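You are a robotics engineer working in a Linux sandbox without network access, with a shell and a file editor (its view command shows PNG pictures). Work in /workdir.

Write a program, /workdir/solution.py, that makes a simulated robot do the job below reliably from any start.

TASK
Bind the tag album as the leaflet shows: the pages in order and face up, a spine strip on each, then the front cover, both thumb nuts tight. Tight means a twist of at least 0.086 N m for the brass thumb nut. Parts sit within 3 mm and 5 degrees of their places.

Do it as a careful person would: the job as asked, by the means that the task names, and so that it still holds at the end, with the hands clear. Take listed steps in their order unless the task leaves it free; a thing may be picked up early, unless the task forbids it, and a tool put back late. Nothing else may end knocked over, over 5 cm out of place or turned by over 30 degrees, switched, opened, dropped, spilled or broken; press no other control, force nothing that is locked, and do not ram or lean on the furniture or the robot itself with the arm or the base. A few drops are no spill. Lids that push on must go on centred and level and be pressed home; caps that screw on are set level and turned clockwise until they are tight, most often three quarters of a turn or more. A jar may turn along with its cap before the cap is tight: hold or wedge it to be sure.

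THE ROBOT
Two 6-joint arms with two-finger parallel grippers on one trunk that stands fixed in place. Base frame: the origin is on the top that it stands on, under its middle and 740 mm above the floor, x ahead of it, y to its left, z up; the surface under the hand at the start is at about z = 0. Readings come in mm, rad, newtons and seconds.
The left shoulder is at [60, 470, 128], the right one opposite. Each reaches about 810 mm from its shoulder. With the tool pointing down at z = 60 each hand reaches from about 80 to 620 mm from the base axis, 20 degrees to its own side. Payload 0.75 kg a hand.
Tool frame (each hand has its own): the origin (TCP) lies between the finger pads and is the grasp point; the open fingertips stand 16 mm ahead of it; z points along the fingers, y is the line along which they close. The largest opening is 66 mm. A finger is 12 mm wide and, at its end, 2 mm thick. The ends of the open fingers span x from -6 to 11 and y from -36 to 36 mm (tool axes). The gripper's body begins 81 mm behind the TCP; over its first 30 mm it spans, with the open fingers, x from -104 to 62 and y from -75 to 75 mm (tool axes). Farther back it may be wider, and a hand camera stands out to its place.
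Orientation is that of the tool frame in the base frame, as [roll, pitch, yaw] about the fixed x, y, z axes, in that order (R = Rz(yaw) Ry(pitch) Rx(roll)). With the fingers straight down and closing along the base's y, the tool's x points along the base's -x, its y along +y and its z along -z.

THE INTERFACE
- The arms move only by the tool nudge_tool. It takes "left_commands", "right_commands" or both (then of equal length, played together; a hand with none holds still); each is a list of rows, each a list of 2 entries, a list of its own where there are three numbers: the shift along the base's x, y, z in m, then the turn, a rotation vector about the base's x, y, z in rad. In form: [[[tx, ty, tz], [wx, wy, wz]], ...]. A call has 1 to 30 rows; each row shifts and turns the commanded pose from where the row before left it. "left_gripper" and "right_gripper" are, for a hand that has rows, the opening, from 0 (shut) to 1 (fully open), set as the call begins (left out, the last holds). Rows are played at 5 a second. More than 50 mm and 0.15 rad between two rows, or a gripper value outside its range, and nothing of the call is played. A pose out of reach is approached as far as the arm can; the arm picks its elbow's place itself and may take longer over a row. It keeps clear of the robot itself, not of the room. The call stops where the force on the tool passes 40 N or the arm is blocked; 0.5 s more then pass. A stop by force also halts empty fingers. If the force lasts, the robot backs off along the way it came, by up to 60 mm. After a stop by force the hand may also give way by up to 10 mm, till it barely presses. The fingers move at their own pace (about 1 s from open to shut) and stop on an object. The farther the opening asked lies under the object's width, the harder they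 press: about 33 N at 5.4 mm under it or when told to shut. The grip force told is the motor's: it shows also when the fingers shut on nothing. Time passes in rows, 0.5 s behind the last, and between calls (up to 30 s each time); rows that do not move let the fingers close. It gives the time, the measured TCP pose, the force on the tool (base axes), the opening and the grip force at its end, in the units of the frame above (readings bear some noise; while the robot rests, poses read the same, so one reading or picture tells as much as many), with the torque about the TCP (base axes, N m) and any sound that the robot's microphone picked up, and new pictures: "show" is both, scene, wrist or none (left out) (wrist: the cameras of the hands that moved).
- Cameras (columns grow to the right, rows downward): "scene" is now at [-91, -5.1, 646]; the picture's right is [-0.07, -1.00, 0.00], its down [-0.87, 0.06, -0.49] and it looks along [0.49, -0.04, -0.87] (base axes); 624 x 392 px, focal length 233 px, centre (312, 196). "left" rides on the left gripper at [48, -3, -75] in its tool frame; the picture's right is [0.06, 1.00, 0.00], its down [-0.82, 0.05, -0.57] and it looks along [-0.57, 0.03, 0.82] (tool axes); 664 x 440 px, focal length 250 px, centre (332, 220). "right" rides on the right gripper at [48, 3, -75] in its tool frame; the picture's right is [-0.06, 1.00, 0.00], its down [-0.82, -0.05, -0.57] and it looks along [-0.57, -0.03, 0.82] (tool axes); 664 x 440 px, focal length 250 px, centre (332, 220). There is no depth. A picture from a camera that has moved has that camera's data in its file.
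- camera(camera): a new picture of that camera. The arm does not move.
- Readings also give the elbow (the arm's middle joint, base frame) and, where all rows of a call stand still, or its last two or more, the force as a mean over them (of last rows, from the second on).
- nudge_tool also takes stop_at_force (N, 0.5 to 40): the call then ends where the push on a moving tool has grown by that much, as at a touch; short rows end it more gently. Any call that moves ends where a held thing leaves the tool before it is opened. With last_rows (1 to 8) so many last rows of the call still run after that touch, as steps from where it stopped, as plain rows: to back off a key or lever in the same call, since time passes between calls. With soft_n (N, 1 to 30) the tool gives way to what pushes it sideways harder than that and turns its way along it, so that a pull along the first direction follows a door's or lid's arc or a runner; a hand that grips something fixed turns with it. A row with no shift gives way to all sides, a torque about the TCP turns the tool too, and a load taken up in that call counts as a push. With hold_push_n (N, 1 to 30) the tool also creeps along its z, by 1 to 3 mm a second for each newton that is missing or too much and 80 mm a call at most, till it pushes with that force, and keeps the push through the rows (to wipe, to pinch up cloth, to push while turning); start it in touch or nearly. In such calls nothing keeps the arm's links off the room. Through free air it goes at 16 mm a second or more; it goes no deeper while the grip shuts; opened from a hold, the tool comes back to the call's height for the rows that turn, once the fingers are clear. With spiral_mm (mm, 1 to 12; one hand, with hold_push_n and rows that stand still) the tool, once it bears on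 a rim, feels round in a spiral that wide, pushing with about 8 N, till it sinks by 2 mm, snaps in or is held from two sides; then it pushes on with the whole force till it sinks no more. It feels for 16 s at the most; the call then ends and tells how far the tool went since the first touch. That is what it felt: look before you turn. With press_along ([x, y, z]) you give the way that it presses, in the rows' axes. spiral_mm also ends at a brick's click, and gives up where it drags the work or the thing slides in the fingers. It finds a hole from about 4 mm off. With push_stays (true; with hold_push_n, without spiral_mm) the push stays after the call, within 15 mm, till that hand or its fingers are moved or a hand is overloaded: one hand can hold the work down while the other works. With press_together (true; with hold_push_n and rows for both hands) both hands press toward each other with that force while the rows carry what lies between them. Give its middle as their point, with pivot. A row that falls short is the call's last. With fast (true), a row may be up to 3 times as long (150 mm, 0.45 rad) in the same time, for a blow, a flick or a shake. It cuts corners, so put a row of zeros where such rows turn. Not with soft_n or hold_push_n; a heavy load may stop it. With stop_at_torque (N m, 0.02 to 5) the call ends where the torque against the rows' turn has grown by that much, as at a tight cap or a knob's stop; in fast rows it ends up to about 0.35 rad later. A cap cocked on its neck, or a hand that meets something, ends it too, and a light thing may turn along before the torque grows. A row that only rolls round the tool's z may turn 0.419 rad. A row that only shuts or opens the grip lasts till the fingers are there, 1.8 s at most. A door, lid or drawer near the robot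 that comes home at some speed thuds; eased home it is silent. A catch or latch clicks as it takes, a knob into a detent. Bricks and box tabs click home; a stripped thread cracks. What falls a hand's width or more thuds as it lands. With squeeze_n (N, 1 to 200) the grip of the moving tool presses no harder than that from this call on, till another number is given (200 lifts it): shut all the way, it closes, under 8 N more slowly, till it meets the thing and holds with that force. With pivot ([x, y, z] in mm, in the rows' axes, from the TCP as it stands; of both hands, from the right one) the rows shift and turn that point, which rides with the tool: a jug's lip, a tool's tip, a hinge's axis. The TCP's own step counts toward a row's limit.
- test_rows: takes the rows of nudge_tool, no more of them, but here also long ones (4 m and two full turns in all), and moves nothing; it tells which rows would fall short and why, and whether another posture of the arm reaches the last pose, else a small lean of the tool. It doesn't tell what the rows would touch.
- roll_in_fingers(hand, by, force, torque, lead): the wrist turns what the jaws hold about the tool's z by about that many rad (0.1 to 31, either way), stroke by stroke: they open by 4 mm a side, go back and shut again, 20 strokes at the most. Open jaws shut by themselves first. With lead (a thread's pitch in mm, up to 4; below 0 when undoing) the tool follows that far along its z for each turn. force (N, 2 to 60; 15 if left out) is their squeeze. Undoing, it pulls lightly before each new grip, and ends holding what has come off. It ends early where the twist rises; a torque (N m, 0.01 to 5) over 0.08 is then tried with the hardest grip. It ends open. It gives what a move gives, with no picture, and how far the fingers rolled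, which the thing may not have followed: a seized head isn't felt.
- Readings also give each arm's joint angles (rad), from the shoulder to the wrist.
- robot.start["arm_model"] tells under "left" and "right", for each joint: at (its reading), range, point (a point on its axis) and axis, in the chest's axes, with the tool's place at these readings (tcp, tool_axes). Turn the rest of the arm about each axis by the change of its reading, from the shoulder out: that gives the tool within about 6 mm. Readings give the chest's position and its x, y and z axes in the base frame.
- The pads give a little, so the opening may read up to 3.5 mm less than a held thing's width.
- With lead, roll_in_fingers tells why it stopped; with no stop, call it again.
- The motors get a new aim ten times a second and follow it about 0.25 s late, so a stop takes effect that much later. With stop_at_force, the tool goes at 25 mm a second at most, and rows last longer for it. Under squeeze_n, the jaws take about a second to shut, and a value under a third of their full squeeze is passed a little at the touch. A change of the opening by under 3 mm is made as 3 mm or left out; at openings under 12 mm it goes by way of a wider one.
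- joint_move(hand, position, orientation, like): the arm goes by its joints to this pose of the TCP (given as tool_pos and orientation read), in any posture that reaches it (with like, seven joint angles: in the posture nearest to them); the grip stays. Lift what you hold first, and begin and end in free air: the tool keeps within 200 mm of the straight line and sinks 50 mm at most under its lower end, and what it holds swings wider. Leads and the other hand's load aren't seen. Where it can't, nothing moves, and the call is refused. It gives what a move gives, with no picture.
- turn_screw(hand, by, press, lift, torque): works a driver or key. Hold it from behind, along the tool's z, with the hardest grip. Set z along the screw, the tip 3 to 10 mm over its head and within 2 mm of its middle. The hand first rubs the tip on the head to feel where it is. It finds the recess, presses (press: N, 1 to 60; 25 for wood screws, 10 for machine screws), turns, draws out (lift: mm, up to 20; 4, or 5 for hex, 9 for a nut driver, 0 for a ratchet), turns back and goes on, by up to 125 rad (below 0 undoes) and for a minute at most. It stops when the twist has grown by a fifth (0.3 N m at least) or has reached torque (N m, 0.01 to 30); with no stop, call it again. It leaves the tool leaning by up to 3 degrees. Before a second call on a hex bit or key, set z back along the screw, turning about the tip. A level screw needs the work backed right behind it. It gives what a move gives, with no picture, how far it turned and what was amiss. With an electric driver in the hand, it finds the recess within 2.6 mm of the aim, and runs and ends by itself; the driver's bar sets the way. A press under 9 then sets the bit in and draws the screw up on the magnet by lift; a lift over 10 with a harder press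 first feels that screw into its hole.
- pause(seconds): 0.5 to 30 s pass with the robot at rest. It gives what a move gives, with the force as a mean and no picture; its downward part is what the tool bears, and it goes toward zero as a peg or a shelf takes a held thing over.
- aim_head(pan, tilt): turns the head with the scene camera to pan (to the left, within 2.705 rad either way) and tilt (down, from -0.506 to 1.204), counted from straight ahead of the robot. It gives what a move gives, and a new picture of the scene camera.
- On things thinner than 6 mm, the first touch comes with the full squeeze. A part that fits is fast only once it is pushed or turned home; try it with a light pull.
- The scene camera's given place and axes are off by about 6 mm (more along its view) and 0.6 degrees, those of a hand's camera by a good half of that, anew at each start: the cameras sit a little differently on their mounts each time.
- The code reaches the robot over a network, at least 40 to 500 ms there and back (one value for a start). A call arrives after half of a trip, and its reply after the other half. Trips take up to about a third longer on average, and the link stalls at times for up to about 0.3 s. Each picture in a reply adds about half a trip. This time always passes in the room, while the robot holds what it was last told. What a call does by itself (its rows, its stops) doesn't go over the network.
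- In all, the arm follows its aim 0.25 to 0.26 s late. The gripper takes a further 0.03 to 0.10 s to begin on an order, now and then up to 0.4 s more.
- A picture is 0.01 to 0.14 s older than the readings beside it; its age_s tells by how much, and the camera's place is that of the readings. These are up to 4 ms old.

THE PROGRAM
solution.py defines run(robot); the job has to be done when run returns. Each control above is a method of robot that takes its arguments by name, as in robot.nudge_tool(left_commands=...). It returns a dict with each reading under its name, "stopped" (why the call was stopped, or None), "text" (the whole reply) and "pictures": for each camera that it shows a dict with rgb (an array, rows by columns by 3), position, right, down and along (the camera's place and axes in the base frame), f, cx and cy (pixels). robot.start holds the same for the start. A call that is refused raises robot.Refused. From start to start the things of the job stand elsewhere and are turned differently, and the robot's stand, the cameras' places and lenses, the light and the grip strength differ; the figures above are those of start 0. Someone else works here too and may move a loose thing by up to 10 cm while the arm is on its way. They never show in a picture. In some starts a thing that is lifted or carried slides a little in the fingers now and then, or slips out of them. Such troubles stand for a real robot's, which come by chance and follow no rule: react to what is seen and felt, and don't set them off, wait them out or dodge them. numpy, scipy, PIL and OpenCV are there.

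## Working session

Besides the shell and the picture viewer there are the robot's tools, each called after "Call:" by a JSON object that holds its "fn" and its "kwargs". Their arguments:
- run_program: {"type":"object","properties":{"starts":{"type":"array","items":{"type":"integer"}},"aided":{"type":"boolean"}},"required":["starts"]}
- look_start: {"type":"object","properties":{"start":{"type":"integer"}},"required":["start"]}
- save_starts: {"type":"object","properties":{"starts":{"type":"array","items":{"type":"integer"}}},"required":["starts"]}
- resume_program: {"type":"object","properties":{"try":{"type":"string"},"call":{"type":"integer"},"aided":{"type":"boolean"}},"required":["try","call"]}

Start 0 reads:
time_s: 0.0
left_tool_pos: [287.4, -10.3, 207.1]
left_orientation: [3.119, -0.01, 3.132]
left_ft_force: [-0.4, 0.6, -0.4]
left_moment: [-0.01, 0.02, -0.01]
left_grip_width: 66.0
left_finger_force: 0.1
left_joint angles: [1.129, 0.833, 0.0, 0.323, 0.002, 2.011, 1.119]
left_elbow: [171.9, 233.0, 286.2]
right_tool_pos: [386.8, -362.2, 268.8]
right_orientation: [-3.135, -0.019, -3.14]
right_ft_force: [-0.2, -0.5, 0.2]
right_moment: [-0.02, 0.02, 0.03]
right_grip_width: 66.0
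right_finger_force: 0.0
right_joint angles: [0.319, -0.03, 0.0, 1.47, 0.0, 1.721, 0.318]
right_elbow: [108.1, -454.0, 430.0]
chest position: [0.1, -0.0, 128.0]
chest axes: [[1.0, 0.0, 0.0], [0.0, 1.0, 0.0], [0.0, 0.0, 1.0]]
head pan, tilt: [-0.073, 1.054]
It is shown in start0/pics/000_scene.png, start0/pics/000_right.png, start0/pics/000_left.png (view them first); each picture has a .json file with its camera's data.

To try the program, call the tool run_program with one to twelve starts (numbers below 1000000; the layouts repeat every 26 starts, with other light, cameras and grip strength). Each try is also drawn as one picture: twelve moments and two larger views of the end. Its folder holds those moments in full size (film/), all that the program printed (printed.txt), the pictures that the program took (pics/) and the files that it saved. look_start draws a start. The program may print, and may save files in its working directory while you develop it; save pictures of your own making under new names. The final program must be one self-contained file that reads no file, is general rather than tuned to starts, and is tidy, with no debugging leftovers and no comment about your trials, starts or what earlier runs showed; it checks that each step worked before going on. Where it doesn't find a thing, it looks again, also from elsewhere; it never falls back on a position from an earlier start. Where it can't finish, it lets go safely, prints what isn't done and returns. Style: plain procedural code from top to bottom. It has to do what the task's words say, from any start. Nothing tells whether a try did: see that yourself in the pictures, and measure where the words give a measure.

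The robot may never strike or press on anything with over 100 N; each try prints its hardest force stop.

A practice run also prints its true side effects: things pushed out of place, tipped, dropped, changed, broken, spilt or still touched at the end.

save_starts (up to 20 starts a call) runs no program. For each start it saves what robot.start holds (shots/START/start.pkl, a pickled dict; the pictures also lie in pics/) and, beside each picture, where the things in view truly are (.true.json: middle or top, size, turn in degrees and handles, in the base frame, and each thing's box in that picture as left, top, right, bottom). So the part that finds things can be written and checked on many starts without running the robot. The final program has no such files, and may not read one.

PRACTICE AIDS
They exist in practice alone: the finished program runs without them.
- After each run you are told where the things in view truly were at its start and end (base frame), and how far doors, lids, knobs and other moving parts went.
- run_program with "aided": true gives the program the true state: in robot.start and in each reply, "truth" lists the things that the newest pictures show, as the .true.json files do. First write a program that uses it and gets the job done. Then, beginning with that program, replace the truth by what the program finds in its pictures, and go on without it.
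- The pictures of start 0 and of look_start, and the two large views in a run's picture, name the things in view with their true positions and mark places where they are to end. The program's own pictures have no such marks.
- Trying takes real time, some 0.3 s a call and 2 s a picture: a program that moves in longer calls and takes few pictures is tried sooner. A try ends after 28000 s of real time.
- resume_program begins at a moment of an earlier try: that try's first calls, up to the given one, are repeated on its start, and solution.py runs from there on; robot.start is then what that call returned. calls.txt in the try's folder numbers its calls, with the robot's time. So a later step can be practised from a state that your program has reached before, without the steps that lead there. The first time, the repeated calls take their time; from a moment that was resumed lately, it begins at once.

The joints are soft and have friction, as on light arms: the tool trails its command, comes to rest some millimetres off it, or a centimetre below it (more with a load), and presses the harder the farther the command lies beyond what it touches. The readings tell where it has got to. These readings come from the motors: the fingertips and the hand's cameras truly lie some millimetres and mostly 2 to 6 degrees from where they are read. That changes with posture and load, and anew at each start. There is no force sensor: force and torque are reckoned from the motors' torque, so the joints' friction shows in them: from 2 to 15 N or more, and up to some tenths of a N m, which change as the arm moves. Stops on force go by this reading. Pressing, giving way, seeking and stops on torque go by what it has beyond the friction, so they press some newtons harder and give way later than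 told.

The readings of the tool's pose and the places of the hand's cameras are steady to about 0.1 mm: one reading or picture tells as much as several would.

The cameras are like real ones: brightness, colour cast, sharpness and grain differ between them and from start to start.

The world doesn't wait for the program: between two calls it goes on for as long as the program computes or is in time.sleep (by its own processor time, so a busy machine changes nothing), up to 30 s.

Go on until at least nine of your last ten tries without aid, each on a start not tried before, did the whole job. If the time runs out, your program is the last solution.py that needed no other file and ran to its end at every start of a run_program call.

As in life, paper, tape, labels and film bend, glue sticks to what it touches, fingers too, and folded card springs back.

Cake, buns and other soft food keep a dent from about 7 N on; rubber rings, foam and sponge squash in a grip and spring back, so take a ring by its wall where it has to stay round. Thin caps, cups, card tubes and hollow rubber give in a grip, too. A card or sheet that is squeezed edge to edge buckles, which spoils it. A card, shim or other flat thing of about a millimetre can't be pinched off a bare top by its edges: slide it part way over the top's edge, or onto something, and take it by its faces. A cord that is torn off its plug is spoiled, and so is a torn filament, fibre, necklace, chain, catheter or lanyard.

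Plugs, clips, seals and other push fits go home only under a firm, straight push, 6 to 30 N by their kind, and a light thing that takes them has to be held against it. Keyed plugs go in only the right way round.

```bash
cd /workdir; ls -laR . | head -50; cat start0/pics/*.json; nproc; free -g; python3 -c "import cv2, scipy, numpy; print(cv2.__version__, scipy.__version__, numpy.__version__)"
```

```text
.:
total 16
drwxr-xr-x  4 agent agent 4096 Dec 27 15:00 .
drwxr-xr-x 22 root  root  4096 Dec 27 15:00 ..
drwxr-xr-x  2 agent agent 4096 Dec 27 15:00 pics
drwxr-xr-x  3 agent agent 4096 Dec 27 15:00 start0

./pics:
total 8
drwxr-xr-x 2 agent agent 4096 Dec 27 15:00 .
drwxr-xr-x 4 agent agent 4096 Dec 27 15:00 ..

./start0:
total 12
drwxr-xr-x 3 agent agent 4096 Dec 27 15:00 .
drwxr-xr-x 4 agent agent 4096 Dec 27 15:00 ..
drwxr-xr-x 2 agent agent 4096 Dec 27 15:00 pics

./start0/pics:
total 1160
drwxr-xr-x 2 agent agent   4096 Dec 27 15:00 .
drwxr-xr-x 3 agent agent   4096 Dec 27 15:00 ..
-rw-r--r-- 1 agent agent    195 Jan  1  1970 000_left.json
-rw-r--r-- 1 agent agent 409015 Jan  1  1970 000_left.png
-rw-r--r-- 1 agent agent    197 Jan  1  1970 000_right.json
-rw-r--r-- 1 agent agent 415826 Jan  1  1970 000_right.png
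-rw-r--r-- 1 agent agent    195 Jan  1  1970 000_scene.json
-rw-r--r-- 1 agent agent 338548 Jan  1  1970 000_scene.png
{"position": [239.6, -15.5, 281.4], "right": [-0.0507, 0.9984, 0.0218], "down": [0.8243, 0.0296, 0.5653], "along": [0.5638, 0.0466, -0.8246], "f": 249.9, "cx": 332.0, "cy": 220.0, "age_s": 0.068}{"position": [340.7, -360.2, 345.6], "right": [0.0589, 0.9983, -0.0091], "down": [0.8284, -0.0437, 0.5583], "along": [0.5569, -0.0404, -0.8296], "f": 249.9, "cx": 332.0, "cy": 220.0, "age_s": 0.08}{"position": [-91.0, -5.1, 646.0], "right": [-0.0726, -0.9974, 0.0], "down": [-0.8671, 0.0631, -0.4942], "along": [0.4929, -0.0359, -0.8693], "f": 233.2, "cx": 312.0, "cy": 196.0, "age_s": 0.078}2
               total        used        free      shared  buff/cache   available
Mem:               3           0           3           0           0           3
Swap:              0           0           0
4.12.0 1.16.1 2.3.5
```

View /workdir/start0/pics/000_scene.png

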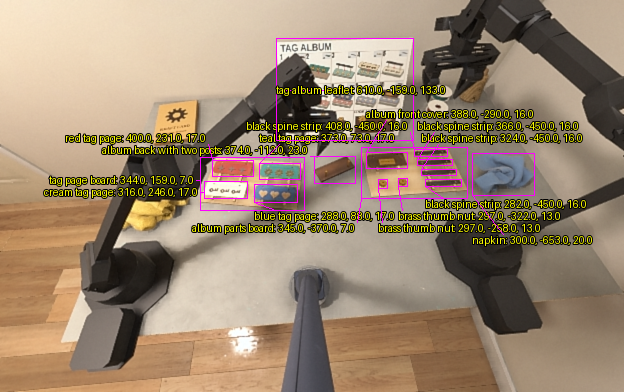

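View /workdir/start0/pics/000_right.png

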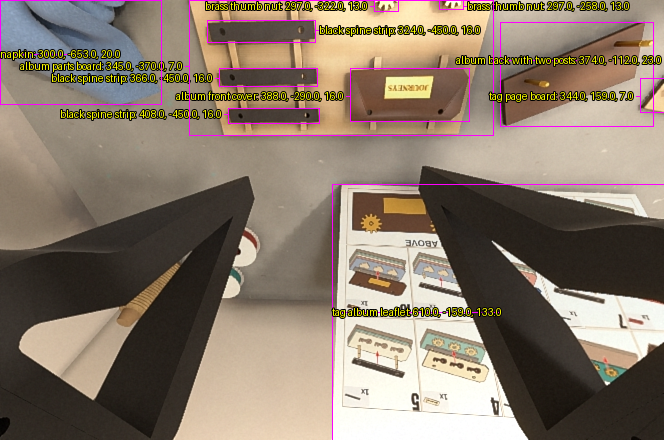

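View /workdir/start0/pics/000_left.png

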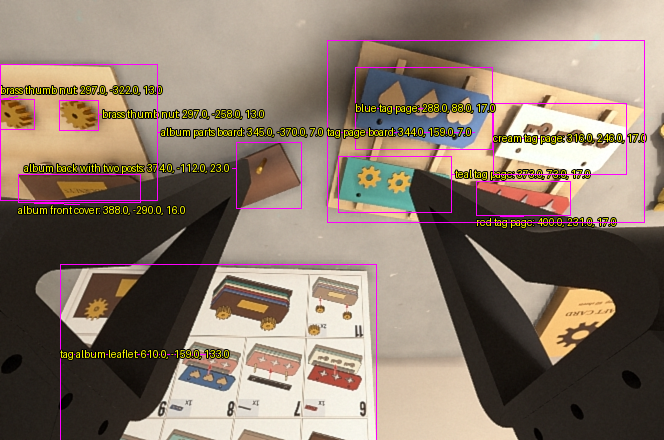

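Call:
{"fn": "save_starts", "kwargs": {"starts": [0,1,2,3,4,5,6,7,8,9,10,11,12]}}

```text
shots/0: start.pkl, pics/000_scene.true.json, pics/000_right.true.json, pics/000_left.true.json
shots/1: start.pkl, pics/000_scene.true.json, pics/000_right.true.json, pics/000_left.true.json
shots/2: start.pkl, pics/000_scene.true.json, pics/000_right.true.json, pics/000_left.true.json
shots/3: start.pkl, pics/000_scene.true.json, pics/000_right.true.json, pics/000_left.true.json
shots/4: start.pkl, pics/000_scene.true.json, pics/000_right.true.json, pics/000_left.true.json
shots/5: start.pkl, pics/000_scene.true.json, pics/000_right.true.json, pics/000_left.true.json
shots/6: start.pkl, pics/000_scene.true.json, pics/000_right.true.json, pics/000_left.true.json
shots/7: start.pkl, pics/000_scene.true.json, pics/000_right.true.json, pics/000_left.true.json
shots/8: start.pkl, pics/000_scene.true.json, pics/000_right.true.json, pics/000_left.true.json
shots/9: start.pkl, pics/000_scene.true.json, pics/000_right.true.json, pics/000_left.true.json
shots/10: start.pkl, pics/000_scene.true.json, pics/000_right.true.json, pics/000_left.true.json
shots/11: start.pkl, pics/000_scene.true.json, pics/000_right.true.json, pics/000_left.true.json
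shots/12: start.pkl, pics/000_scene.true.json, pics/000_right.true.json, pics/000_left.true.json
```

Call:
{"fn": "look_start", "kwargs": {"start": 1}}

```text
time_s: 0.0
left_tool_pos: [331.0, 122.2, 209.0]
left_orientation: [3.124, -0.014, 3.138]
left_ft_force: [-0.1, 0.0, 0.2]
left_moment: [-0.01, -0.02, -0.02]
left_grip_width: 66.0
left_finger_force: 0.1
left_joint angles: [0.909, 0.302, 0.0, 1.23, 0.0, 1.634, 0.904]
left_elbow: [149.9, 355.0, 397.0]
right_tool_pos: [317.2, -155.2, 259.3]
right_orientation: [-3.124, -0.014, -3.137]
right_ft_force: [0.4, -0.1, 1.2]
right_moment: [0.03, -0.01, -0.03]
right_grip_width: 66.0
right_finger_force: 0.0
right_joint angles: [0.885, 0.187, 0.0, 1.223, 0.0, 1.752, 0.88]
right_elbow: [133.3, -380.8, 411.8]
chest position: [-0.0, 0.1, 127.9]
chest axes: [[1.0, 0.0004, 0.0], [-0.0004, 1.0, 0.0], [0.0, 0.0, 1.0]]
head pan, tilt: [0.134, 0.981]
pictures: runs/002_start1/pics/000_scene.png, runs/002_start1/pics/000_right.png, runs/002_start1/pics/000_left.png
```

```bash
cd /workdir; ls shots/0 shots/0/pics; cat shots/0/pics/000_scene.true.json; echo; python3 -c "
import pickle
s=pickle.load(open('shots/0/start.pkl','rb'))
for k,v in s.items():
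    if k=='pictures':
        for c,p in v.items(): print(c,{a:(b if a!='rgb' else b.shape) for a,b in p.items()})
    else: print(k,repr(v))
"
```

```text
shots/0:
pics
start.pkl

shots/0/pics:
000_left.json
000_left.png
000_left.true.json
000_right.json
000_right.png
000_right.true.json
000_scene.json
000_scene.png
000_scene.true.json
{"time_s": 0.0, "things": [{"name": "album back with two posts", "centre": [374.0, -112.0, 23.0], "size": [130.0, 54.0, 45.0], "yaw": 113.0, "tilt": 0, "foot_top_z": [0.0, 45.0], "box": [314, 156, 355, 183]}, {"name": "black spine strip", "centre": [282.0, -450.0, 16.0], "size": [112.0, 16.0, 3.0], "yaw": -90.0, "tilt": 0, "foot_top_z": [14.0, 17.0], "box": [425, 179, 461, 186]}, {"name": "teal tag page", "centre": [373.0, 73.0, 17.0], "size": [130.0, 54.0, 6.0], "yaw": -100.0, "tilt": 0, "foot_top_z": [14.0, 20.0], "box": [259, 163, 300, 179]}, {"name": "black spine strip", "centre": [324.0, -450.0, 16.0], "size": [112.0, 16.0, 3.0], "yaw": -90.0, "tilt": 0, "foot_top_z": [14.0, 17.0], "box": [421, 169, 456, 175]}, {"name": "cream tag page", "centre": [316.0, 246.0, 17.0], "size": [130.0, 54.0, 6.0], "yaw": -100.0, "tilt": 0, "foot_top_z": [14.0, 20.0], "box": [204, 181, 247, 198]}, {"name": "black spine strip", "centre": [366.0, -450.0, 16.0], "size": [112.0, 16.0, 3.0], "yaw": -90.0, "tilt": 0, "foot_top_z": [14.0, 17.0], "box": [417, 159, 452, 165]}, {"name": "red tag page", "centre": [400.0, 231.0, 17.0], "size": [130.0, 54.0, 6.0], "yaw": -100.0, "tilt": 0, "foot_top_z": [14.0, 20.0], "box": [212, 160, 253, 176]}, {"name": "black spine strip", "centre": [408.0, -450.0, 16.0], "size": [112.0, 16.0, 3.0], "yaw": -90.0, "tilt": 0, "foot_top_z": [14.0, 17.0], "box": [414, 149, 447, 156]}, {"name": "blue tag page", "centre": [288.0, 88.0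, 17.0], "size": [130.0, 54.0, 6.0], "yaw": -100.0, "tilt": 0, "foot_top_z": [14.0, 20.0], "box": [254, 184, 297, 202]}, {"name": "album front cover", "centre": [388.0, -290.0, 16.0], "size": [130.0, 54.0, 4.0], "yaw": -90.0, "tilt": 0, "foot_top_z": [14.0, 18.0], "box": [366, 152, 407, 168]}, {"name": "brass thumb nut", "centre": [297.0, -258.0, 13.0], "size": [25.0, 25.0, 13.0], "yaw": -90.0, "tilt": 0, "foot_top_z": [6.0, 19.0], "box": [378, 179, 387, 188]}, {"name": "brass thumb nut", "centre": [297.0, -322.0, 13.0], "size": [25.0, 25.0, 13.0], "yaw": -90.0, "tilt": 0, "foot_top_z": [6.0, 19.0], "box": [398, 178, 407, 186]}, {"name": "album parts board", "centre": [345.0, -370.0, 7.0], "size": [310.0, 180.0, 14.0], "yaw": -90.0, "tilt": 0, "foot_top_z": [0.0, 14.0], "box": [361, 147, 467, 198]}, {"name": "tag page board", "centre": [344.0, 159.0, 7.0], "size": [310.0, 180.0, 14.0], "yaw": -100.0, "tilt": 0, "foot_top_z": [0.0, 14.0], "box": [200, 157, 304, 210]}, {"name": "tag album leaflet", "centre": [610.0, -159.0, 133.0], "size": [420.0, 193.0, 265.0], "yaw": -92.0, "tilt": 0, "foot_top_z": [0.0, 265.0], "box": [276, 38, 413, 140]}, {"name": "napkin", "centre": [300.0, -653.0, 20.0], "corners": [[236.0, -577.0, 1.0], [290.0, -757.0, 1.0], [364.0, -713.0, 1.0], [381.0, -594.0, 1.0]], "top_z": 64.0, "own_corners": [[291.0, -565.0, 1.0], [277.0, -635.0, 6.0], [290.0, -757.0, 1.0], [381.0, -594.0, 1.0]], "lies_open": 0.24, "box": [472, 153, 534, 195]}]}
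stopped None
text 'time_s: 0.0\nleft_tool_pos: [287.4, -10.3, 207.1]\nleft_orientation: [3.119, -0.01, 3.132]\nleft_ft_force: [-0.4, 0.6, -0.4]\nleft_moment: [-0.01, 0.02, -0.01]\nleft_grip_width: 66.0\nleft_finger_force: 0.1\nleft_joint angles: [1.129, 0.833, 0.0, 0.323, 0.002, 2.011, 1.119]\nleft_elbow: [171.9, 233.0, 286.2]\nright_tool_pos: [386.8, -362.2, 268.8]\nright_orientation: [-3.135, -0.019, -3.14]\nright_ft_force: [-0.2, -0.5, 0.2]\nright_moment: [-0.02, 0.02, 0.03]\nright_grip_width: 66.0\nright_finger_force: 0.0\nright_joint angles: [0.319, -0.03, 0.0, 1.47, 0.0, 1.721, 0.318]\nright_elbow: [108.1, -454.0, 430.0]\nchest position: [0.1, -0.0, 128.0]\nchest axes: [[1.0, 0.0, 0.0], [0.0, 1.0, 0.0], [0.0, 0.0, 1.0]]\nhead pan, tilt: [-0.073, 1.054]'
time_s 0.0
left_tool_pos [287.4, -10.3, 207.1]
left_orientation [3.119, -0.01, 3.132]
left_ft_force [-0.4, 0.6, -0.4]
left_moment [-0.01, 0.02, -0.01]
left_grip_width 66.0
left_finger_force 0.1
left_joint angles [1.129, 0.833, 0.0, 0.323, 0.002, 2.011, 1.119]
left_elbow [171.9, 233.0, 286.2]
right_tool_pos [386.8, -362.2, 268.8]
right_orientation [-3.135, -0.019, -3.14]
right_ft_force [-0.2, -0.5, 0.2]
right_moment [-0.02, 0.02, 0.03]
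right_grip_width 66.0
right_finger_force 0.0
right_joint angles [0.319, -0.03, 0.0, 1.47, 0.0, 1.721, 0.318]
right_elbow [108.1, -454.0, 430.0]
chest position [0.1, -0.0, 128.0]
chest axes [[1.0, 0.0, 0.0], [0.0, 1.0, 0.0], [0.0, 0.0, 1.0]]
head pan, tilt [-0.073, 1.054]
scene {'position': array([-91. ,  -5.1, 646. ]), 'right': array([-0.0726, -0.9974,  0.    ]), 'down': array([-0.8671,  0.0631, -0.4942]), 'along': array([ 0.4929, -0.0359, -0.8693]), 'f': 233.2, 'cx': 312.0, 'cy': 196.0, 'age_s': 0.078, 'rgb': (392, 624, 3)}
right {'position': array([ 340.7, -360.2,  345.6]), 'right': array([ 0.0589,  0.9983, -0.0091]), 'down': array([ 0.8284, -0.0437,  0.5583]), 'along': array([ 0.5569, -0.0404, -0.8296]), 'f': 249.9, 'cx': 332.0, 'cy': 220.0, 'age_s': 0.08, 'rgb': (440, 664, 3)}
left {'position': array([239.6, -15.5, 281.4]), 'right': array([-0.0507,  0.9984,  0.0218]), 'down': array([0.8243, 0.0296, 0.5653]), 'along': array([ 0.5638,  0.0466, -0.8246]), 'f': 249.9, 'cx': 332.0, 'cy': 220.0, 'age_s': 0.068, 'rgb': (440, 664, 3)}
arm_model {'left': {'at': [1.12853, 0.83287, 0.0, 0.32323, 0.00122, 2.01097, 1.11945], 'range': [[-3.05433, 3.05433], [-1.81514, 1.22173], [0.0, 0.0], [0.03491, 3.10669], [-3.05433, 3.05433], [-1.8326, 2.19911], [-3.05433, 3.05433]], 'point': [[60.0, 470.0, -48.0], [60.0, 470.0, 0.0], [60.0, 470.0, 0.0], [172.2, 233.2, 157.8], [250.5, 67.8, 238.4], [289.7, -15.0, 278.7], [288.4, -12.6, 174.0]], 'axis': [[0.0, 0.0, -1.0], [0.9038, 0.428, 0.0], [0.0, 0.0, 0.0], [0.9038, 0.428, 0.0], [-0.3917, 0.8271, -0.4029], [0.904, 0.4276, -0.0011], [0.0119, -0.0226, 0.9997]], 'slides': [False, False, False, False, False, False, False], 'tcp': [287.4, -10.4, 79.0], 'tool_axes': [[-0.9999, 0.0086, 0.0113], [0.0088, 0.9997, 0.0225], [-0.0111, 0.0226, -0.9997]]},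 'right': {'at': [0.31887, -0.02932, 0.0, 1.47044, 0.00035, 1.72159, 0.31678], 'range': [[-3.05433, 3.05433], [-1.81514, 1.22173], [0.0, 0.0], [0.03491, 3.10669], [-3.05433, 3.05433], [-1.8326, 2.19911], [-3.05433, 3.05433]], 'point': [[60.0, -470.0, -48.0], [60.0, -470.0, 0.0], [60.0, -470.0, 0.0], [108.1, -454.1, 301.7], [296.5, -391.9, 327.5], [390.6, -360.8, 340.5], [388.5, -361.5, 235.8]], 'axis': [[0.0, 0.0, 1.0], [-0.3136, 0.9496, 0.0], [0.0, 0.0, 0.0], [-0.3136, 0.9496, 0.0], [0.9416, 0.3109, 0.1295], [-0.3136, 0.9496, 0.0003], [-0.02, -0.0063, -0.9998]], 'slides': [False, False, False, False, False, False, False], 'tcp': [386.7, -362.1, 140.8], 'tool_axes': [[-0.9998, -0.0013, 0.0192], [-0.0014, 1.0, -0.0063], [-0.0192, -0.0063, -0.9998]]}}
```

View /workdir/runs/002_start1/pics/000_scene.png

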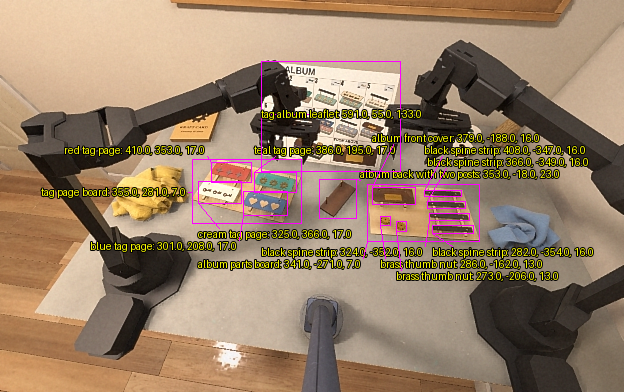

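Call:
{"fn": "save_starts", "kwargs": {"starts": [13,14,15,16,17,18,19,20,21,22,23,24,25]}}

```text
shots/13: start.pkl, pics/000_scene.true.json, pics/000_right.true.json, pics/000_left.true.json
shots/14: start.pkl, pics/000_scene.true.json, pics/000_right.true.json, pics/000_left.true.json
shots/15: start.pkl, pics/000_scene.true.json, pics/000_right.true.json, pics/000_left.true.json
shots/16: start.pkl, pics/000_scene.true.json, pics/000_right.true.json, pics/000_left.true.json
shots/17: start.pkl, pics/000_scene.true.json, pics/000_right.true.json, pics/000_left.true.json
shots/18: start.pkl, pics/000_scene.true.json, pics/000_right.true.json, pics/000_left.true.json
shots/19: start.pkl, pics/000_scene.true.json, pics/000_right.true.json, pics/000_left.true.json
shots/20: start.pkl, pics/000_scene.true.json, pics/000_right.true.json, pics/000_left.true.json
shots/21: start.pkl, pics/000_scene.true.json, pics/000_right.true.json, pics/000_left.true.json
shots/22: start.pkl, pics/000_scene.true.json, pics/000_right.true.json, pics/000_left.true.json
shots/23: start.pkl, pics/000_scene.true.json, pics/000_right.true.json, pics/000_left.true.json
shots/24: start.pkl, pics/000_scene.true.json, pics/000_right.true.json, pics/000_left.true.json
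shots/25: start.pkl, pics/000_scene.true.json, pics/000_right.true.json, pics/000_left.true.json
```

```bash
cd /workdir; cat > tab.py <<'E'
import json,pickle
for s in range(26):
    t=json.load(open(f'shots/{s}/pics/000_scene.true.json'))['things']
    st=pickle.load(open(f'shots/{s}/start.pkl','rb'))
    print('==',s, st['left_tool_pos'], st['right_tool_pos'], st['head pan, tilt'], st['pictures']['scene']['f'], st['pictures']['left']['f'],st['pictures']['right']['f'], st['arm_model']['left']['point'][1])
    print('  '+'; '.join(f"{x['name'].replace('album ','').replace('tag ','').replace('black spine ','').replace('brass thumb ','').replace(' with two posts','')} {[int(v) for v in x['centre'][:2]]} {x.get('yaw')}" for x in t))
E
python3 tab.py
python3 -c "
from PIL import Image
for k in range(3):
    W=Image.new('RGB',(624*3,392*3))
    for i in range(9):
        s=k*9+i
        if s<26: W.paste(Image.open(f'shots/{s}/pics/000_scene.png'),(624*(i%3),392*(i//3)))
    W.save(f'pics/all{k}.png')
"
```

```text
== 0 [287.4, -10.3, 207.1] [386.8, -362.2, 268.8] [-0.073, 1.054] 233.2 249.9 249.9 [60.0, 470.0, 0.0]
  back [374, -112] 113.0; strip [282, -450] -90.0; teal page [373, 73] -100.0; strip [324, -450] -90.0; cream page [316, 246] -100.0; strip [366, -450] -90.0; red page [400, 231] -100.0; strip [408, -450] -90.0; blue page [288, 88] -100.0; front cover [388, -290] -90.0; nut [297, -258] -90.0; nut [297, -322] -90.0; parts board [345, -370] -90.0; page board [344, 159] -100.0; leaflet [610, -159] -92.0; napkin [300, -653] None
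== 1 [331.0, 122.2, 209.0] [317.2, -155.2, 259.3] [0.134, 0.981] 240.7 249.9 249.9 [60.0, 470.0, 0.0]
  back [353, -18] -30.0; strip [282, -354] -87.0; teal page [386, 195] -98.0; strip [324, -352] -87.0; cream page [325, 366] -98.0; strip [366, -349] -87.0; red page [410, 353] -98.0; strip [408, -347] -87.0; blue page [301, 208] -98.0; front cover [379, -188] -87.0; nut [286, -162] -87.0; nut [273, -206] 3.0; page board [355, 281] -98.0; parts board [341, -271] -87.0; leaflet [591, 55] -93.0
== 2 [381.5, 168.9, 208.7] [315.1, -157.4, 209.3] [-0.106, 0.735] 236.1 249.9 249.9 [60.0, 470.0, 0.0]
  back [355, 61] 18.0; strip [282, -350] -90.0; teal page [390, 205] -88.0; strip [324, -350] -90.0; cream page [298, 362] -88.0; strip [366, -350] -90.0; red page [384, 365] -88.0; strip [408, -350] -90.0; blue page [304, 202] -88.0; front cover [388, -190] -90.0; nut [297, -158] -90.0; nut [297, -222] -90.0; page board [344, 284] -88.0; parts board [345, -270] -90.0; leaflet [593, 66] -83.0; napkin [300, -553] None
== 3 [351.7, 25.2, 207.6] [318.8, -271.5, 299.3] [-0.182, 0.883] 274.7 249.9 249.9 [60.0, 470.0, 0.0]
  back [347, -69] 34.0; strip [281, -448] -90.0; teal page [388, 90] -90.0; strip [323, -448] -90.0; cream page [302, 250] -90.0; strip [365, -448] -90.0; red page [388, 250] -90.0; strip [407, -448] -90.0; blue page [302, 90] -90.0; front cover [386, -288] -90.0; nut [295, -256] -90.0; nut [296, -320] -90.0; page board [345, 170] -90.0; leaflet [602, -108] -99.0; parts board [344, -368] -90.0
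== 4 [396.0, 468.6, 273.3] [332.5, -417.0, 281.1] [-0.291, 1.052] 253.8 249.9 249.9 [60.0, 470.0, 0.0]
  back [303, -141] -31.0; strip [282, -450] -90.0; teal page [384, 105] -92.0; strip [324, -450] -90.0; cream page [303, 268] -92.0; strip [366, -450] -90.0; red page [389, 265] -92.0; strip [408, -450] -90.0; blue page [298, 108] -92.0; front cover [388, -290] -90.0; nut [297, -274] 139.0; nut [297, -322] -90.0; rumpled yellow t-shirt [290, 474] None; parts board [345, -370] -90.0; napkin [300, -653] None; pad of kraft card [645, 470] -83.0
== 5 [287.0, 18.0, 206.7] [352.1, -283.4, 264.3] [0.049, 0.911] 274.4 249.9 249.9 [60.0, 470.0, 0.0]
  back [313, -32] -95.0; strip [271, -410] -94.0; teal page [388, 140] -90.0; strip [313, -413] -94.0; cream page [302, 300] -90.0; strip [355, -416] -94.0; red page [388, 300] -90.0; strip [397, -419] -94.0; blue page [302, 140] -90.0; front cover [388, -258] -94.0; nut [300, -220] -94.0; nut [277, -301] -53.0; parts board [340, -335] -94.0; page board [345, 220] -90.0; leaflet [590, -15] -94.0; napkin [300, -603] None
== 6 [286.3, 35.1, 260.3] [342.3, -239.0, 248.5] [-0.072, 0.99] 235.2 249.9 249.9 [60.0, 470.0, 0.0]
  back [338, -20] 16.0; strip [282, -400] -90.0; teal page [385, 167] -90.0; strip [324, -400] -90.0; cream page [299, 327] -90.0; strip [366, -400] -90.0; red page [385, 327] -90.0; strip [408, -400] -90.0; blue page [299, 167] -90.0; front cover [388, -240] -90.0; nut [297, -208] -90.0; nut [297, -272] -90.0; parts board [345, -320] -90.0; page board [342, 247] -90.0; leaflet [581, -40] -99.0; napkin [300, -603] None
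== 7 [427.6, 315.1, 209.5] [346.5, -58.3, 233.7] [0.164, 0.949] 284.7 249.9 249.9 [60.0, 470.0, 0.0]
  back [320, 139] 157.0; strip [270, -254] -91.0; teal page [388, 290] -90.0; strip [312, -254] -91.0; cream page [302, 450] -90.0; strip [354, -255] -91.0; red page [388, 450] -90.0; strip [396, -256] -91.0; blue page [302, 290] -90.0; front cover [378, -95] -91.0; nut [288, -62] -91.0; nut [284, -137] -24.0; page board [345, 370] -90.0; parts board [334, -175] -91.0; leaflet [616, 165] -96.0; rumpled yellow t-shirt [290, 674] None
== 8 [342.1, 86.5, 249.5] [342.4, -238.9, 231.8] [-0.016, 0.927] 259.5 249.9 249.9 [60.0, 470.0, 0.0]
  back [365, -38] 146.0; strip [282, -400] -90.0; teal page [383, 149] -93.0; strip [324, -400] -90.0; cream page [306, 313] -93.0; strip [366, -400] -90.0; red page [391, 308] -93.0; strip [408, -400] -90.0; blue page [297, 153] -93.0; front cover [388, -240] -90.0; nut [297, -208] -90.0; nut [297, -272] -90.0; parts board [345, -320] -90.0; page board [344, 231] -93.0; leaflet [622, -67] -93.0; napkin [300, -603] None
== 9 [364.8, 314.3, 210.6] [276.9, -76.0, 268.3] [0.284, 1.045] 295.1 249.9 249.9 [60.0, 470.0, 0.0]
  back [326, 147] 12.0; strip [272, -255] -89.0; teal page [379, 294] -94.0; strip [314, -254] -89.0; cream page [305, 460] -94.0; strip [356, -253] -89.0; red page [391, 453] -94.0; strip [398, -252] -89.0; blue page [293, 300] -94.0; front cover [374, -92] -89.0; nut [282, -62] -89.0; nut [297, -131] -53.0; page board [342, 377] -94.0; parts board [333, -173] -89.0; leaflet [585, -3] -88.0; rumpled yellow t-shirt [290, 674] None
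== 10 [371.8, 190.4, 209.3] [331.3, -117.3, 208.7] [0.016, 1.1] 247.8 249.9 249.9 [60.0, 470.0, 0.0]
  back [268, 45] -118.0; strip [232, -300] -90.0; teal page [340, 247] -94.0; strip [274, -300] -90.0; cream page [264, 412] -94.0; strip [316, -300] -90.0; red page [350, 406] -94.0; strip [358, -300] -90.0; blue page [254, 252] -94.0; front cover [338, -140] -90.0; nut [250, -122] 93.0; nut [247, -172] -90.0; parts board [295, -220] -90.0; page board [302, 329] -94.0; leaflet [535, -13] -91.0; red ribbon reel [575, -400] -90.0
== 11 [333.7, 112.7, 208.5] [272.3, -93.5, 263.8] [0.215, 0.864] 250.7 249.9 249.9 [60.0, 470.0, 0.0]
  back [311, 13] -159.0; strip [234, -303] -85.0; teal page [340, 229] -92.0; strip [275, -299] -85.0; cream page [259, 392] -92.0; strip [317, -295] -85.0; red page [345, 389] -92.0; strip [359, -291] -85.0; blue page [254, 232] -92.0; front cover [324, -134] -85.0; nut [231, -110] -85.0; nut [237, -174] -85.0; leaflet [558, 71] -102.0; page board [299, 310] -92.0; parts board [289, -217] -85.0
== 12 [345.1, 70.4, 207.8] [269.1, -229.9, 334.4] [0.002, 0.792] 250.1 249.9 249.9 [60.0, 470.0, 0.0]
  back [352, -21] -135.0; strip [275, -401] -88.0; teal page [388, 140] -90.0; strip [317, -400] -88.0; cream page [302, 300] -90.0; strip [359, -398] -88.0; red page [388, 300] -90.0; strip [401, -396] -88.0; blue page [302, 140] -90.0; front cover [375, -237] -88.0; nut [283, -209] -88.0; nut [285, -273] -88.0; page board [345, 220] -90.0; leaflet [613, -49] -106.0; parts board [335, -319] -88.0
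== 13 [318.2, 272.3, 280.1] [350.0, -36.8, 207.6] [0.246, 0.96] 302.3 249.9 249.9 [60.0, 470.0, 0.0]
  back [272, 114] -20.0; strip [231, -231] -93.0; teal page [338, 290] -90.0; strip [273, -234] -93.0; cream page [252, 450] -90.0; strip [315, -236] -93.0; red page [338, 450] -90.0; strip [357, -238] -93.0; blue page [252, 290] -90.0; front cover [346, -78] -93.0; nut [261, -60] 5.0; nut [254, -104] -93.0; parts board [299, -155] -93.0; leaflet [555, 43] -94.0; page board [295, 370] -90.0; red ribbon reel [575, -350] -90.0
== 14 [348.3, 53.8, 207.1] [373.4, -333.6, 246.7] [-0.103, 1.117] 260.0 249.9 249.9 [60.0, 470.0, 0.0]
  back [346, -69] 10.0; strip [282, -400] -90.0; teal page [388, 116] -91.0; strip [324, -400] -90.0; cream page [304, 277] -91.0; strip [366, -400] -90.0; red page [390, 276] -91.0; strip [408, -400] -90.0; blue page [302, 117] -91.0; front cover [388, -240] -90.0; nut [290, -216] -4.0; nut [297, -272] -90.0; parts board [345, -320] -90.0; page board [346, 197] -91.0; leaflet [628, -13] -92.0; napkin [300, -603] None
== 15 [333.0, 119.0, 259.2] [315.6, -156.9, 209.5] [0.126, 0.764] 242.8 249.9 249.9 [60.0, 470.0, 0.0]
  back [305, 57] 3.0; strip [281, -364] -90.0; teal page [389, 184] -96.0; strip [323, -364] -90.0; cream page [322, 353] -96.0; strip [365, -364] -90.0; red page [407, 343] -96.0; strip [407, -364] -90.0; blue page [304, 194] -96.0; front cover [388, -204] -90.0; nut [297, -172] -90.0; nut [311, -242] -95.0; parts board [344, -284] -90.0; page board [355, 269] -96.0; leaflet [603, 1] -91.0; napkin [300, -553] None
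== 16 [344.6, 73.1, 208.3] [427.0, -292.9, 210.0] [-0.019, 1.005] 297.8 249.9 249.9 [60.0, 470.0, 0.0]
  back [357, -47] -116.0; strip [276, -398] -94.0; teal page [389, 150] -97.0; strip [318, -401] -94.0; cream page [322, 319] -97.0; strip [360, -405] -94.0; red page [407, 309] -97.0; strip [401, -408] -94.0; blue page [304, 160] -97.0; front cover [393, -247] -94.0; nut [305, -208] -94.0; nut [300, -272] -94.0; parts board [345, -323] -94.0; page board [355, 235] -97.0; leaflet [618, -39] -100.0; red ribbon reel [625, -500] -90.0
== 17 [349.9, 40.1, 207.6] [322.3, -266.9, 289.8] [-0.096, 0.927] 258.9 249.9 249.9 [60.0, 470.0, 0.0]
  back [346, -64] -85.0; strip [282, -400] -90.0; teal page [378, 128] -95.0; strip [324, -400] -90.0; cream page [305, 294] -95.0; strip [366, -400] -90.0; red page [390, 288] -95.0; strip [408, -400] -90.0; blue page [292, 135] -95.0; front cover [388, -240] -90.0; nut [279, -219] -88.0; nut [297, -272] -90.0; page board [341, 211] -95.0; leaflet [609, 16] -83.0; parts board [345, -320] -90.0; napkin [300, -603] None
== 18 [350.3, 30.6, 207.1] [355.4, -220.0, 240.8] [-0.229, 1.077] 255.6 249.9 249.9 [60.0, 470.0, 0.0]
  back [374, -50] -81.0; strip [282, -400] -90.0; teal page [390, 144] -90.0; strip [324, -400] -90.0; cream page [304, 304] -90.0; strip [366, -400] -90.0; red page [390, 304] -90.0; strip [408, -400] -90.0; blue page [304, 144] -90.0; front cover [388, -240] -90.0; nut [297, -208] -90.0; nut [293, -262] -100.0; parts board [345, -320] -90.0; page board [347, 224] -90.0; leaflet [587, -108] -87.0; napkin [300, -603] None
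== 19 [349.8, 38.6, 207.8] [313.7, -276.6, 328.3] [0.073, 0.885] 252.4 249.9 249.9 [60.0, 470.0, 0.0]
  back [305, -74] -63.0; strip [285, -403] -96.0; teal page [389, 129] -86.0; strip [327, -407] -96.0; cream page [294, 283] -86.0; strip [369, -411] -96.0; red page [379, 289] -86.0; strip [411, -415] -96.0; blue page [303, 124] -86.0; front cover [406, -254] -96.0; nut [319, -213] -96.0; nut [301, -264] 1.0; page board [341, 206] -86.0; leaflet [610, 44] -100.0; parts board [356, -329] -96.0; napkin [300, -603] None
== 20 [339.5, 95.5, 208.3] [313.1, -164.1, 238.0] [-0.106, 1.028] 276.5 249.9 249.9 [60.0, 470.0, 0.0]
  back [318, 28] 37.0; strip [271, -354] -98.0; teal page [387, 195] -91.0; strip [312, -360] -98.0; cream page [304, 356] -91.0; strip [354, -366] -98.0; red page [390, 355] -91.0; strip [395, -372] -98.0; blue page [301, 196] -91.0; front cover [398, -211] -98.0; nut [313, -166] -98.0; nut [297, -222] 68.0; parts board [344, -284] -98.0; page board [345, 276] -91.0; leaflet [605, 93] -81.0
== 21 [286.9, -12.2, 206.5] [309.0, -282.6, 326.8] [-0.173, 1.129] 295.3 249.9 249.9 [60.0, 470.0, 0.0]
  back [354, -115] -73.0; strip [282, -450] -90.0; teal page [383, 94] -92.0; strip [324, -450] -90.0; cream page [303, 258] -92.0; strip [366, -450] -90.0; red page [389, 254] -92.0; strip [408, -450] -90.0; blue page [297, 98] -92.0; front cover [388, -290] -90.0; nut [297, -258] -90.0; nut [297, -322] -90.0; page board [343, 176] -92.0; parts board [345, -370] -90.0; leaflet [615, -175] -91.0
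== 22 [330.7, 122.5, 208.5] [360.2, -208.2, 209.3] [-0.019, 0.883] 239.5 249.9 249.9 [60.0, 470.0, 0.0]
  back [368, -33] 41.0; strip [282, -350] -90.0; teal page [388, 179] -98.0; strip [324, -350] -90.0; cream page [324, 349] -98.0; strip [366, -350] -90.0; red page [410, 338] -98.0; strip [408, -350] -90.0; blue page [303, 191] -98.0; front cover [388, -190] -90.0; nut [297, -158] -90.0; nut [297, -222] -90.0; parts board [345, -270] -90.0; page board [356, 264] -98.0; leaflet [583, -65] -91.0; napkin [300, -553] None
== 23 [374.7, 184.0, 208.8] [323.3, -141.1, 258.2] [0.201, 0.873] 298.3 249.9 249.9 [60.0, 470.0, 0.0]
  back [373, 26] 0.0; strip [282, -300] -90.0; teal page [391, 233] -89.0; strip [324, -300] -90.0; cream page [303, 392] -89.0; strip [366, -300] -90.0; red page [389, 393] -89.0; strip [408, -300] -90.0; blue page [305, 232] -89.0; front cover [388, -140] -90.0; nut [311, -113] 151.0; nut [297, -172] -90.0; page board [347, 312] -89.0; parts board [345, -220] -90.0; leaflet [584, 53] -97.0; napkin [300, -503] None
== 24 [345.2, 71.7, 208.2] [345.9, -233.4, 210.5] [-0.119, 0.986] 300.1 249.9 249.9 [60.0, 470.0, 0.0]
  back [341, -30] 178.0; strip [271, -400] -93.0; teal page [383, 139] -94.0; strip [313, -402] -93.0; cream page [308, 305] -94.0; strip [354, -405] -93.0; red page [394, 299] -94.0; strip [396, -407] -93.0; blue page [297, 145] -94.0; front cover [385, -246] -93.0; nut [295, -209] -93.0; nut [292, -273] -93.0; parts board [338, -324] -93.0; page board [346, 222] -94.0; leaflet [616, -88] -87.0; napkin [300, -603] None
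== 25 [285.9, 209.5, 300.8] [343.6, -70.7, 207.8] [0.222, 1.141] 277.6 249.9 249.9 [60.0, 470.0, 0.0]
  back [282, 66] 158.0; strip [265, -254] -91.0; teal page [389, 287] -90.0; strip [307, -255] -91.0; cream page [301, 446] -90.0; strip [349, -255] -91.0; red page [387, 447] -90.0; strip [391, -256] -91.0; blue page [303, 286] -90.0; front cover [373, -95] -91.0; nut [282, -63] -91.0; nut [267, -116] 35.0; parts board [329, -175] -91.0; leaflet [606, 87] -80.0; page board [345, 367] -90.0; napkin [300, -453] None
```

View /workdir/pics/all0.png

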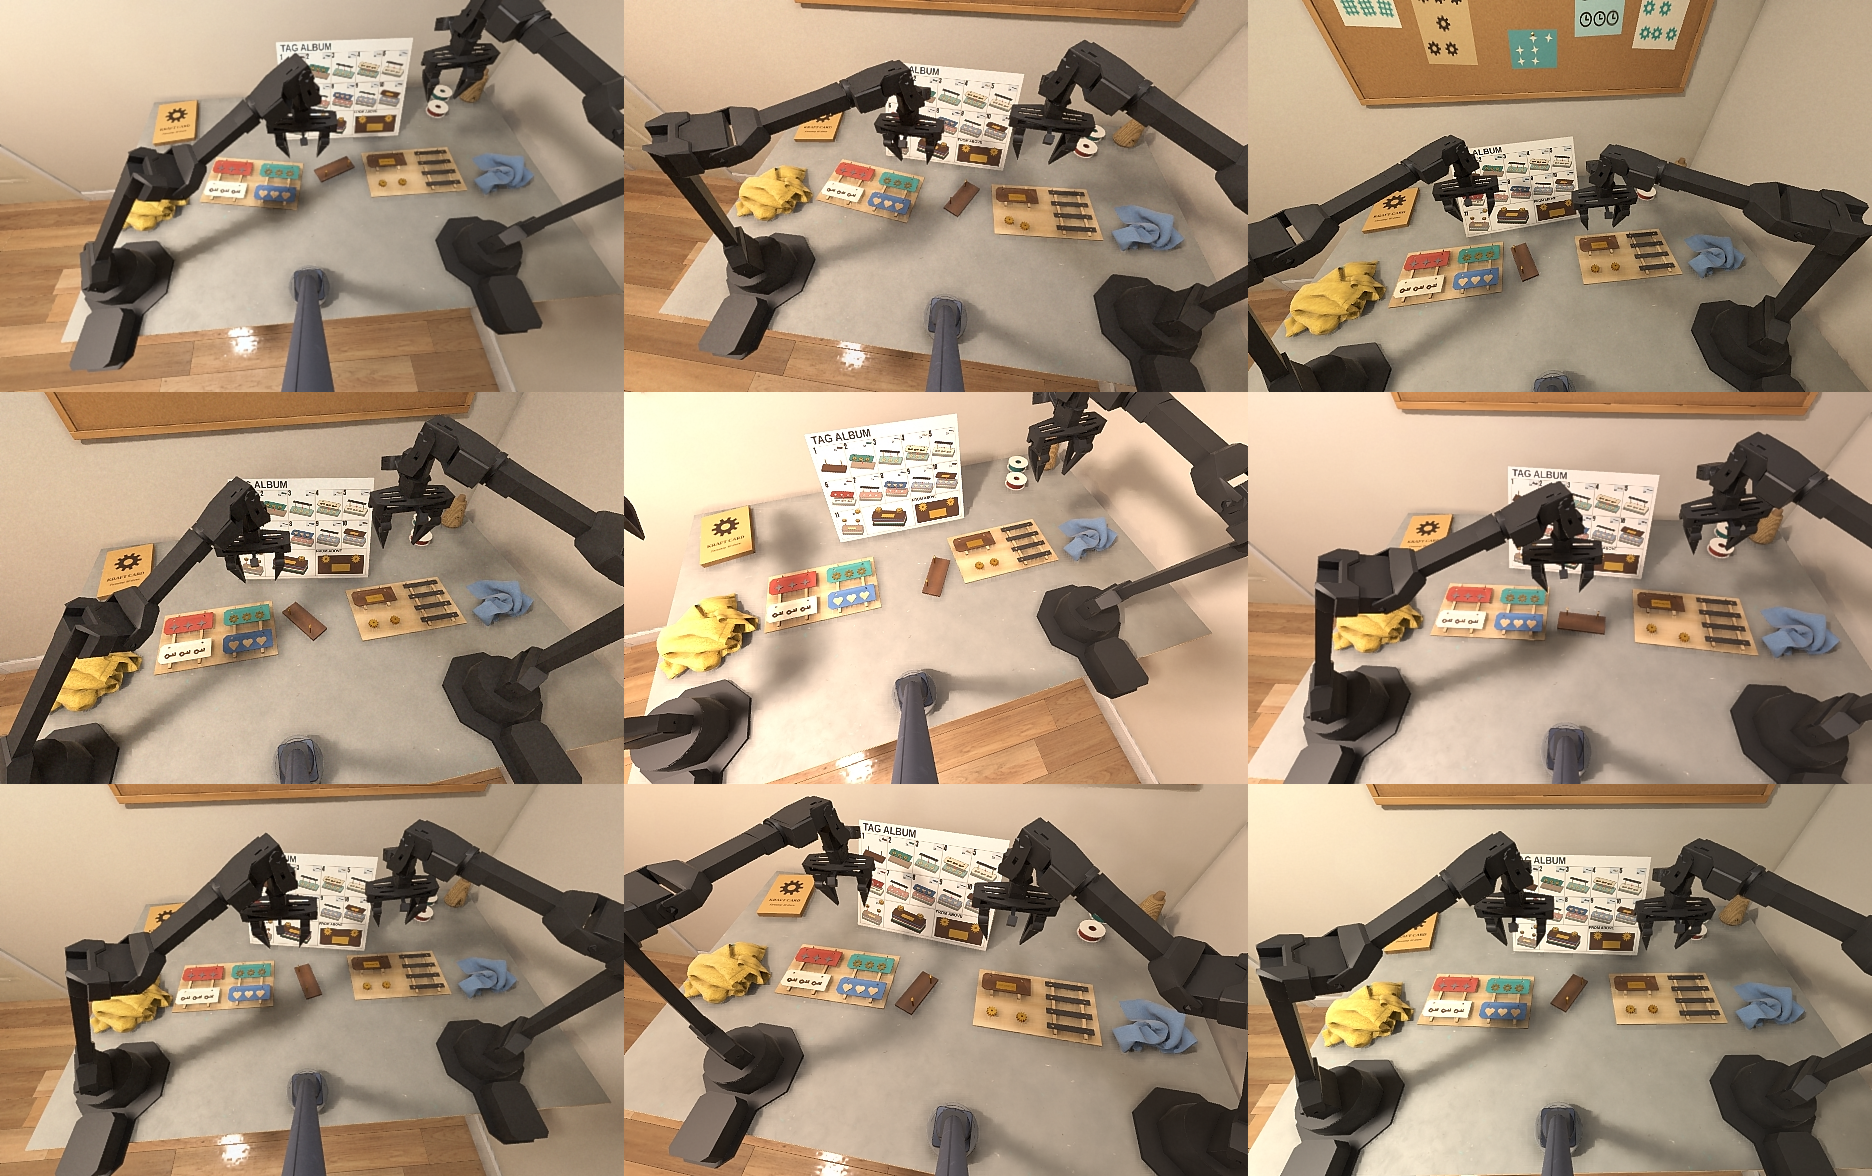

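```bash
cd /workdir; cat > solution.py <<'E'
import numpy as np
from scipy.spatial.transform import Rotation as Rot
def pose(r,h):
    return np.array(r[h+'_tool_pos'],float), Rot.from_euler('xyz',r[h+'_orientation']).as_matrix()
def down(yaw=0,pitch=0):
    return Rot.from_euler('z',yaw,degrees=True).as_matrix()@Rot.from_euler('y',pitch,degrees=True).as_matrix()@np.diag([-1.,1,-1])
def run(robot):
    S={'r':robot.start}
    print(robot.start.get('truth'))
    def go(h,p,R,show='wrist',**k):
        p0,R0=pose(S['r'],h)
        d=np.array(p,float)-p0; w=Rot.from_matrix(R@R0.T).as_rotvec()
        n=int(max(1,np.ceil(np.linalg.norm(d)/30),np.ceil(np.linalg.norm(w)/0.12)))
        rows=[[list(d/n/1000),list(w/n)]]*n+[[[0,0,0],[0,0,0]]]*2
        r=robot.nudge_tool(**{h+'_commands':rows},show=show,**k)
        S['r']=r
        p1,R1=pose(r,h)
        print(h,p,'->',p1,'err',(p1-p).round(1),np.degrees(Rot.from_matrix(R1@R.T).as_rotvec()).round(2),r[h+'_ft_force'],r['stopped'],r['time_s'])
        return r
    go('left',[300,250,200],down())
    go('right',[380,-260,220],down(0,-35))
    print(S['r']['text'])
    go('right',[440,-260,200],down(0,-35))
    go('right',[440,-160,200],down(0,-35))
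    go('right',[440,-60,200],down(0,-35))
    go('right',[410,-160,120],down(0,-35))
    go('right',[400,-112,90],down(0))
    go('right',[400,-112,70],down(23))
    go('right',[400,-290,90],down(0))
    go('right',[400,-290,50],down(0))
    go('right',[310,-290,50],down(0))
    go('right',[340,-450,60],down(0))
    go('left',[400,231,60],down(-10))
    go('left',[320,246,60],down(-10))
    go('left',[380,73,60],down(-10))
    go('left',[300,88,60],down(-10))
    print(S['r'].get('truth'))
E
```

```text
(no output)
```

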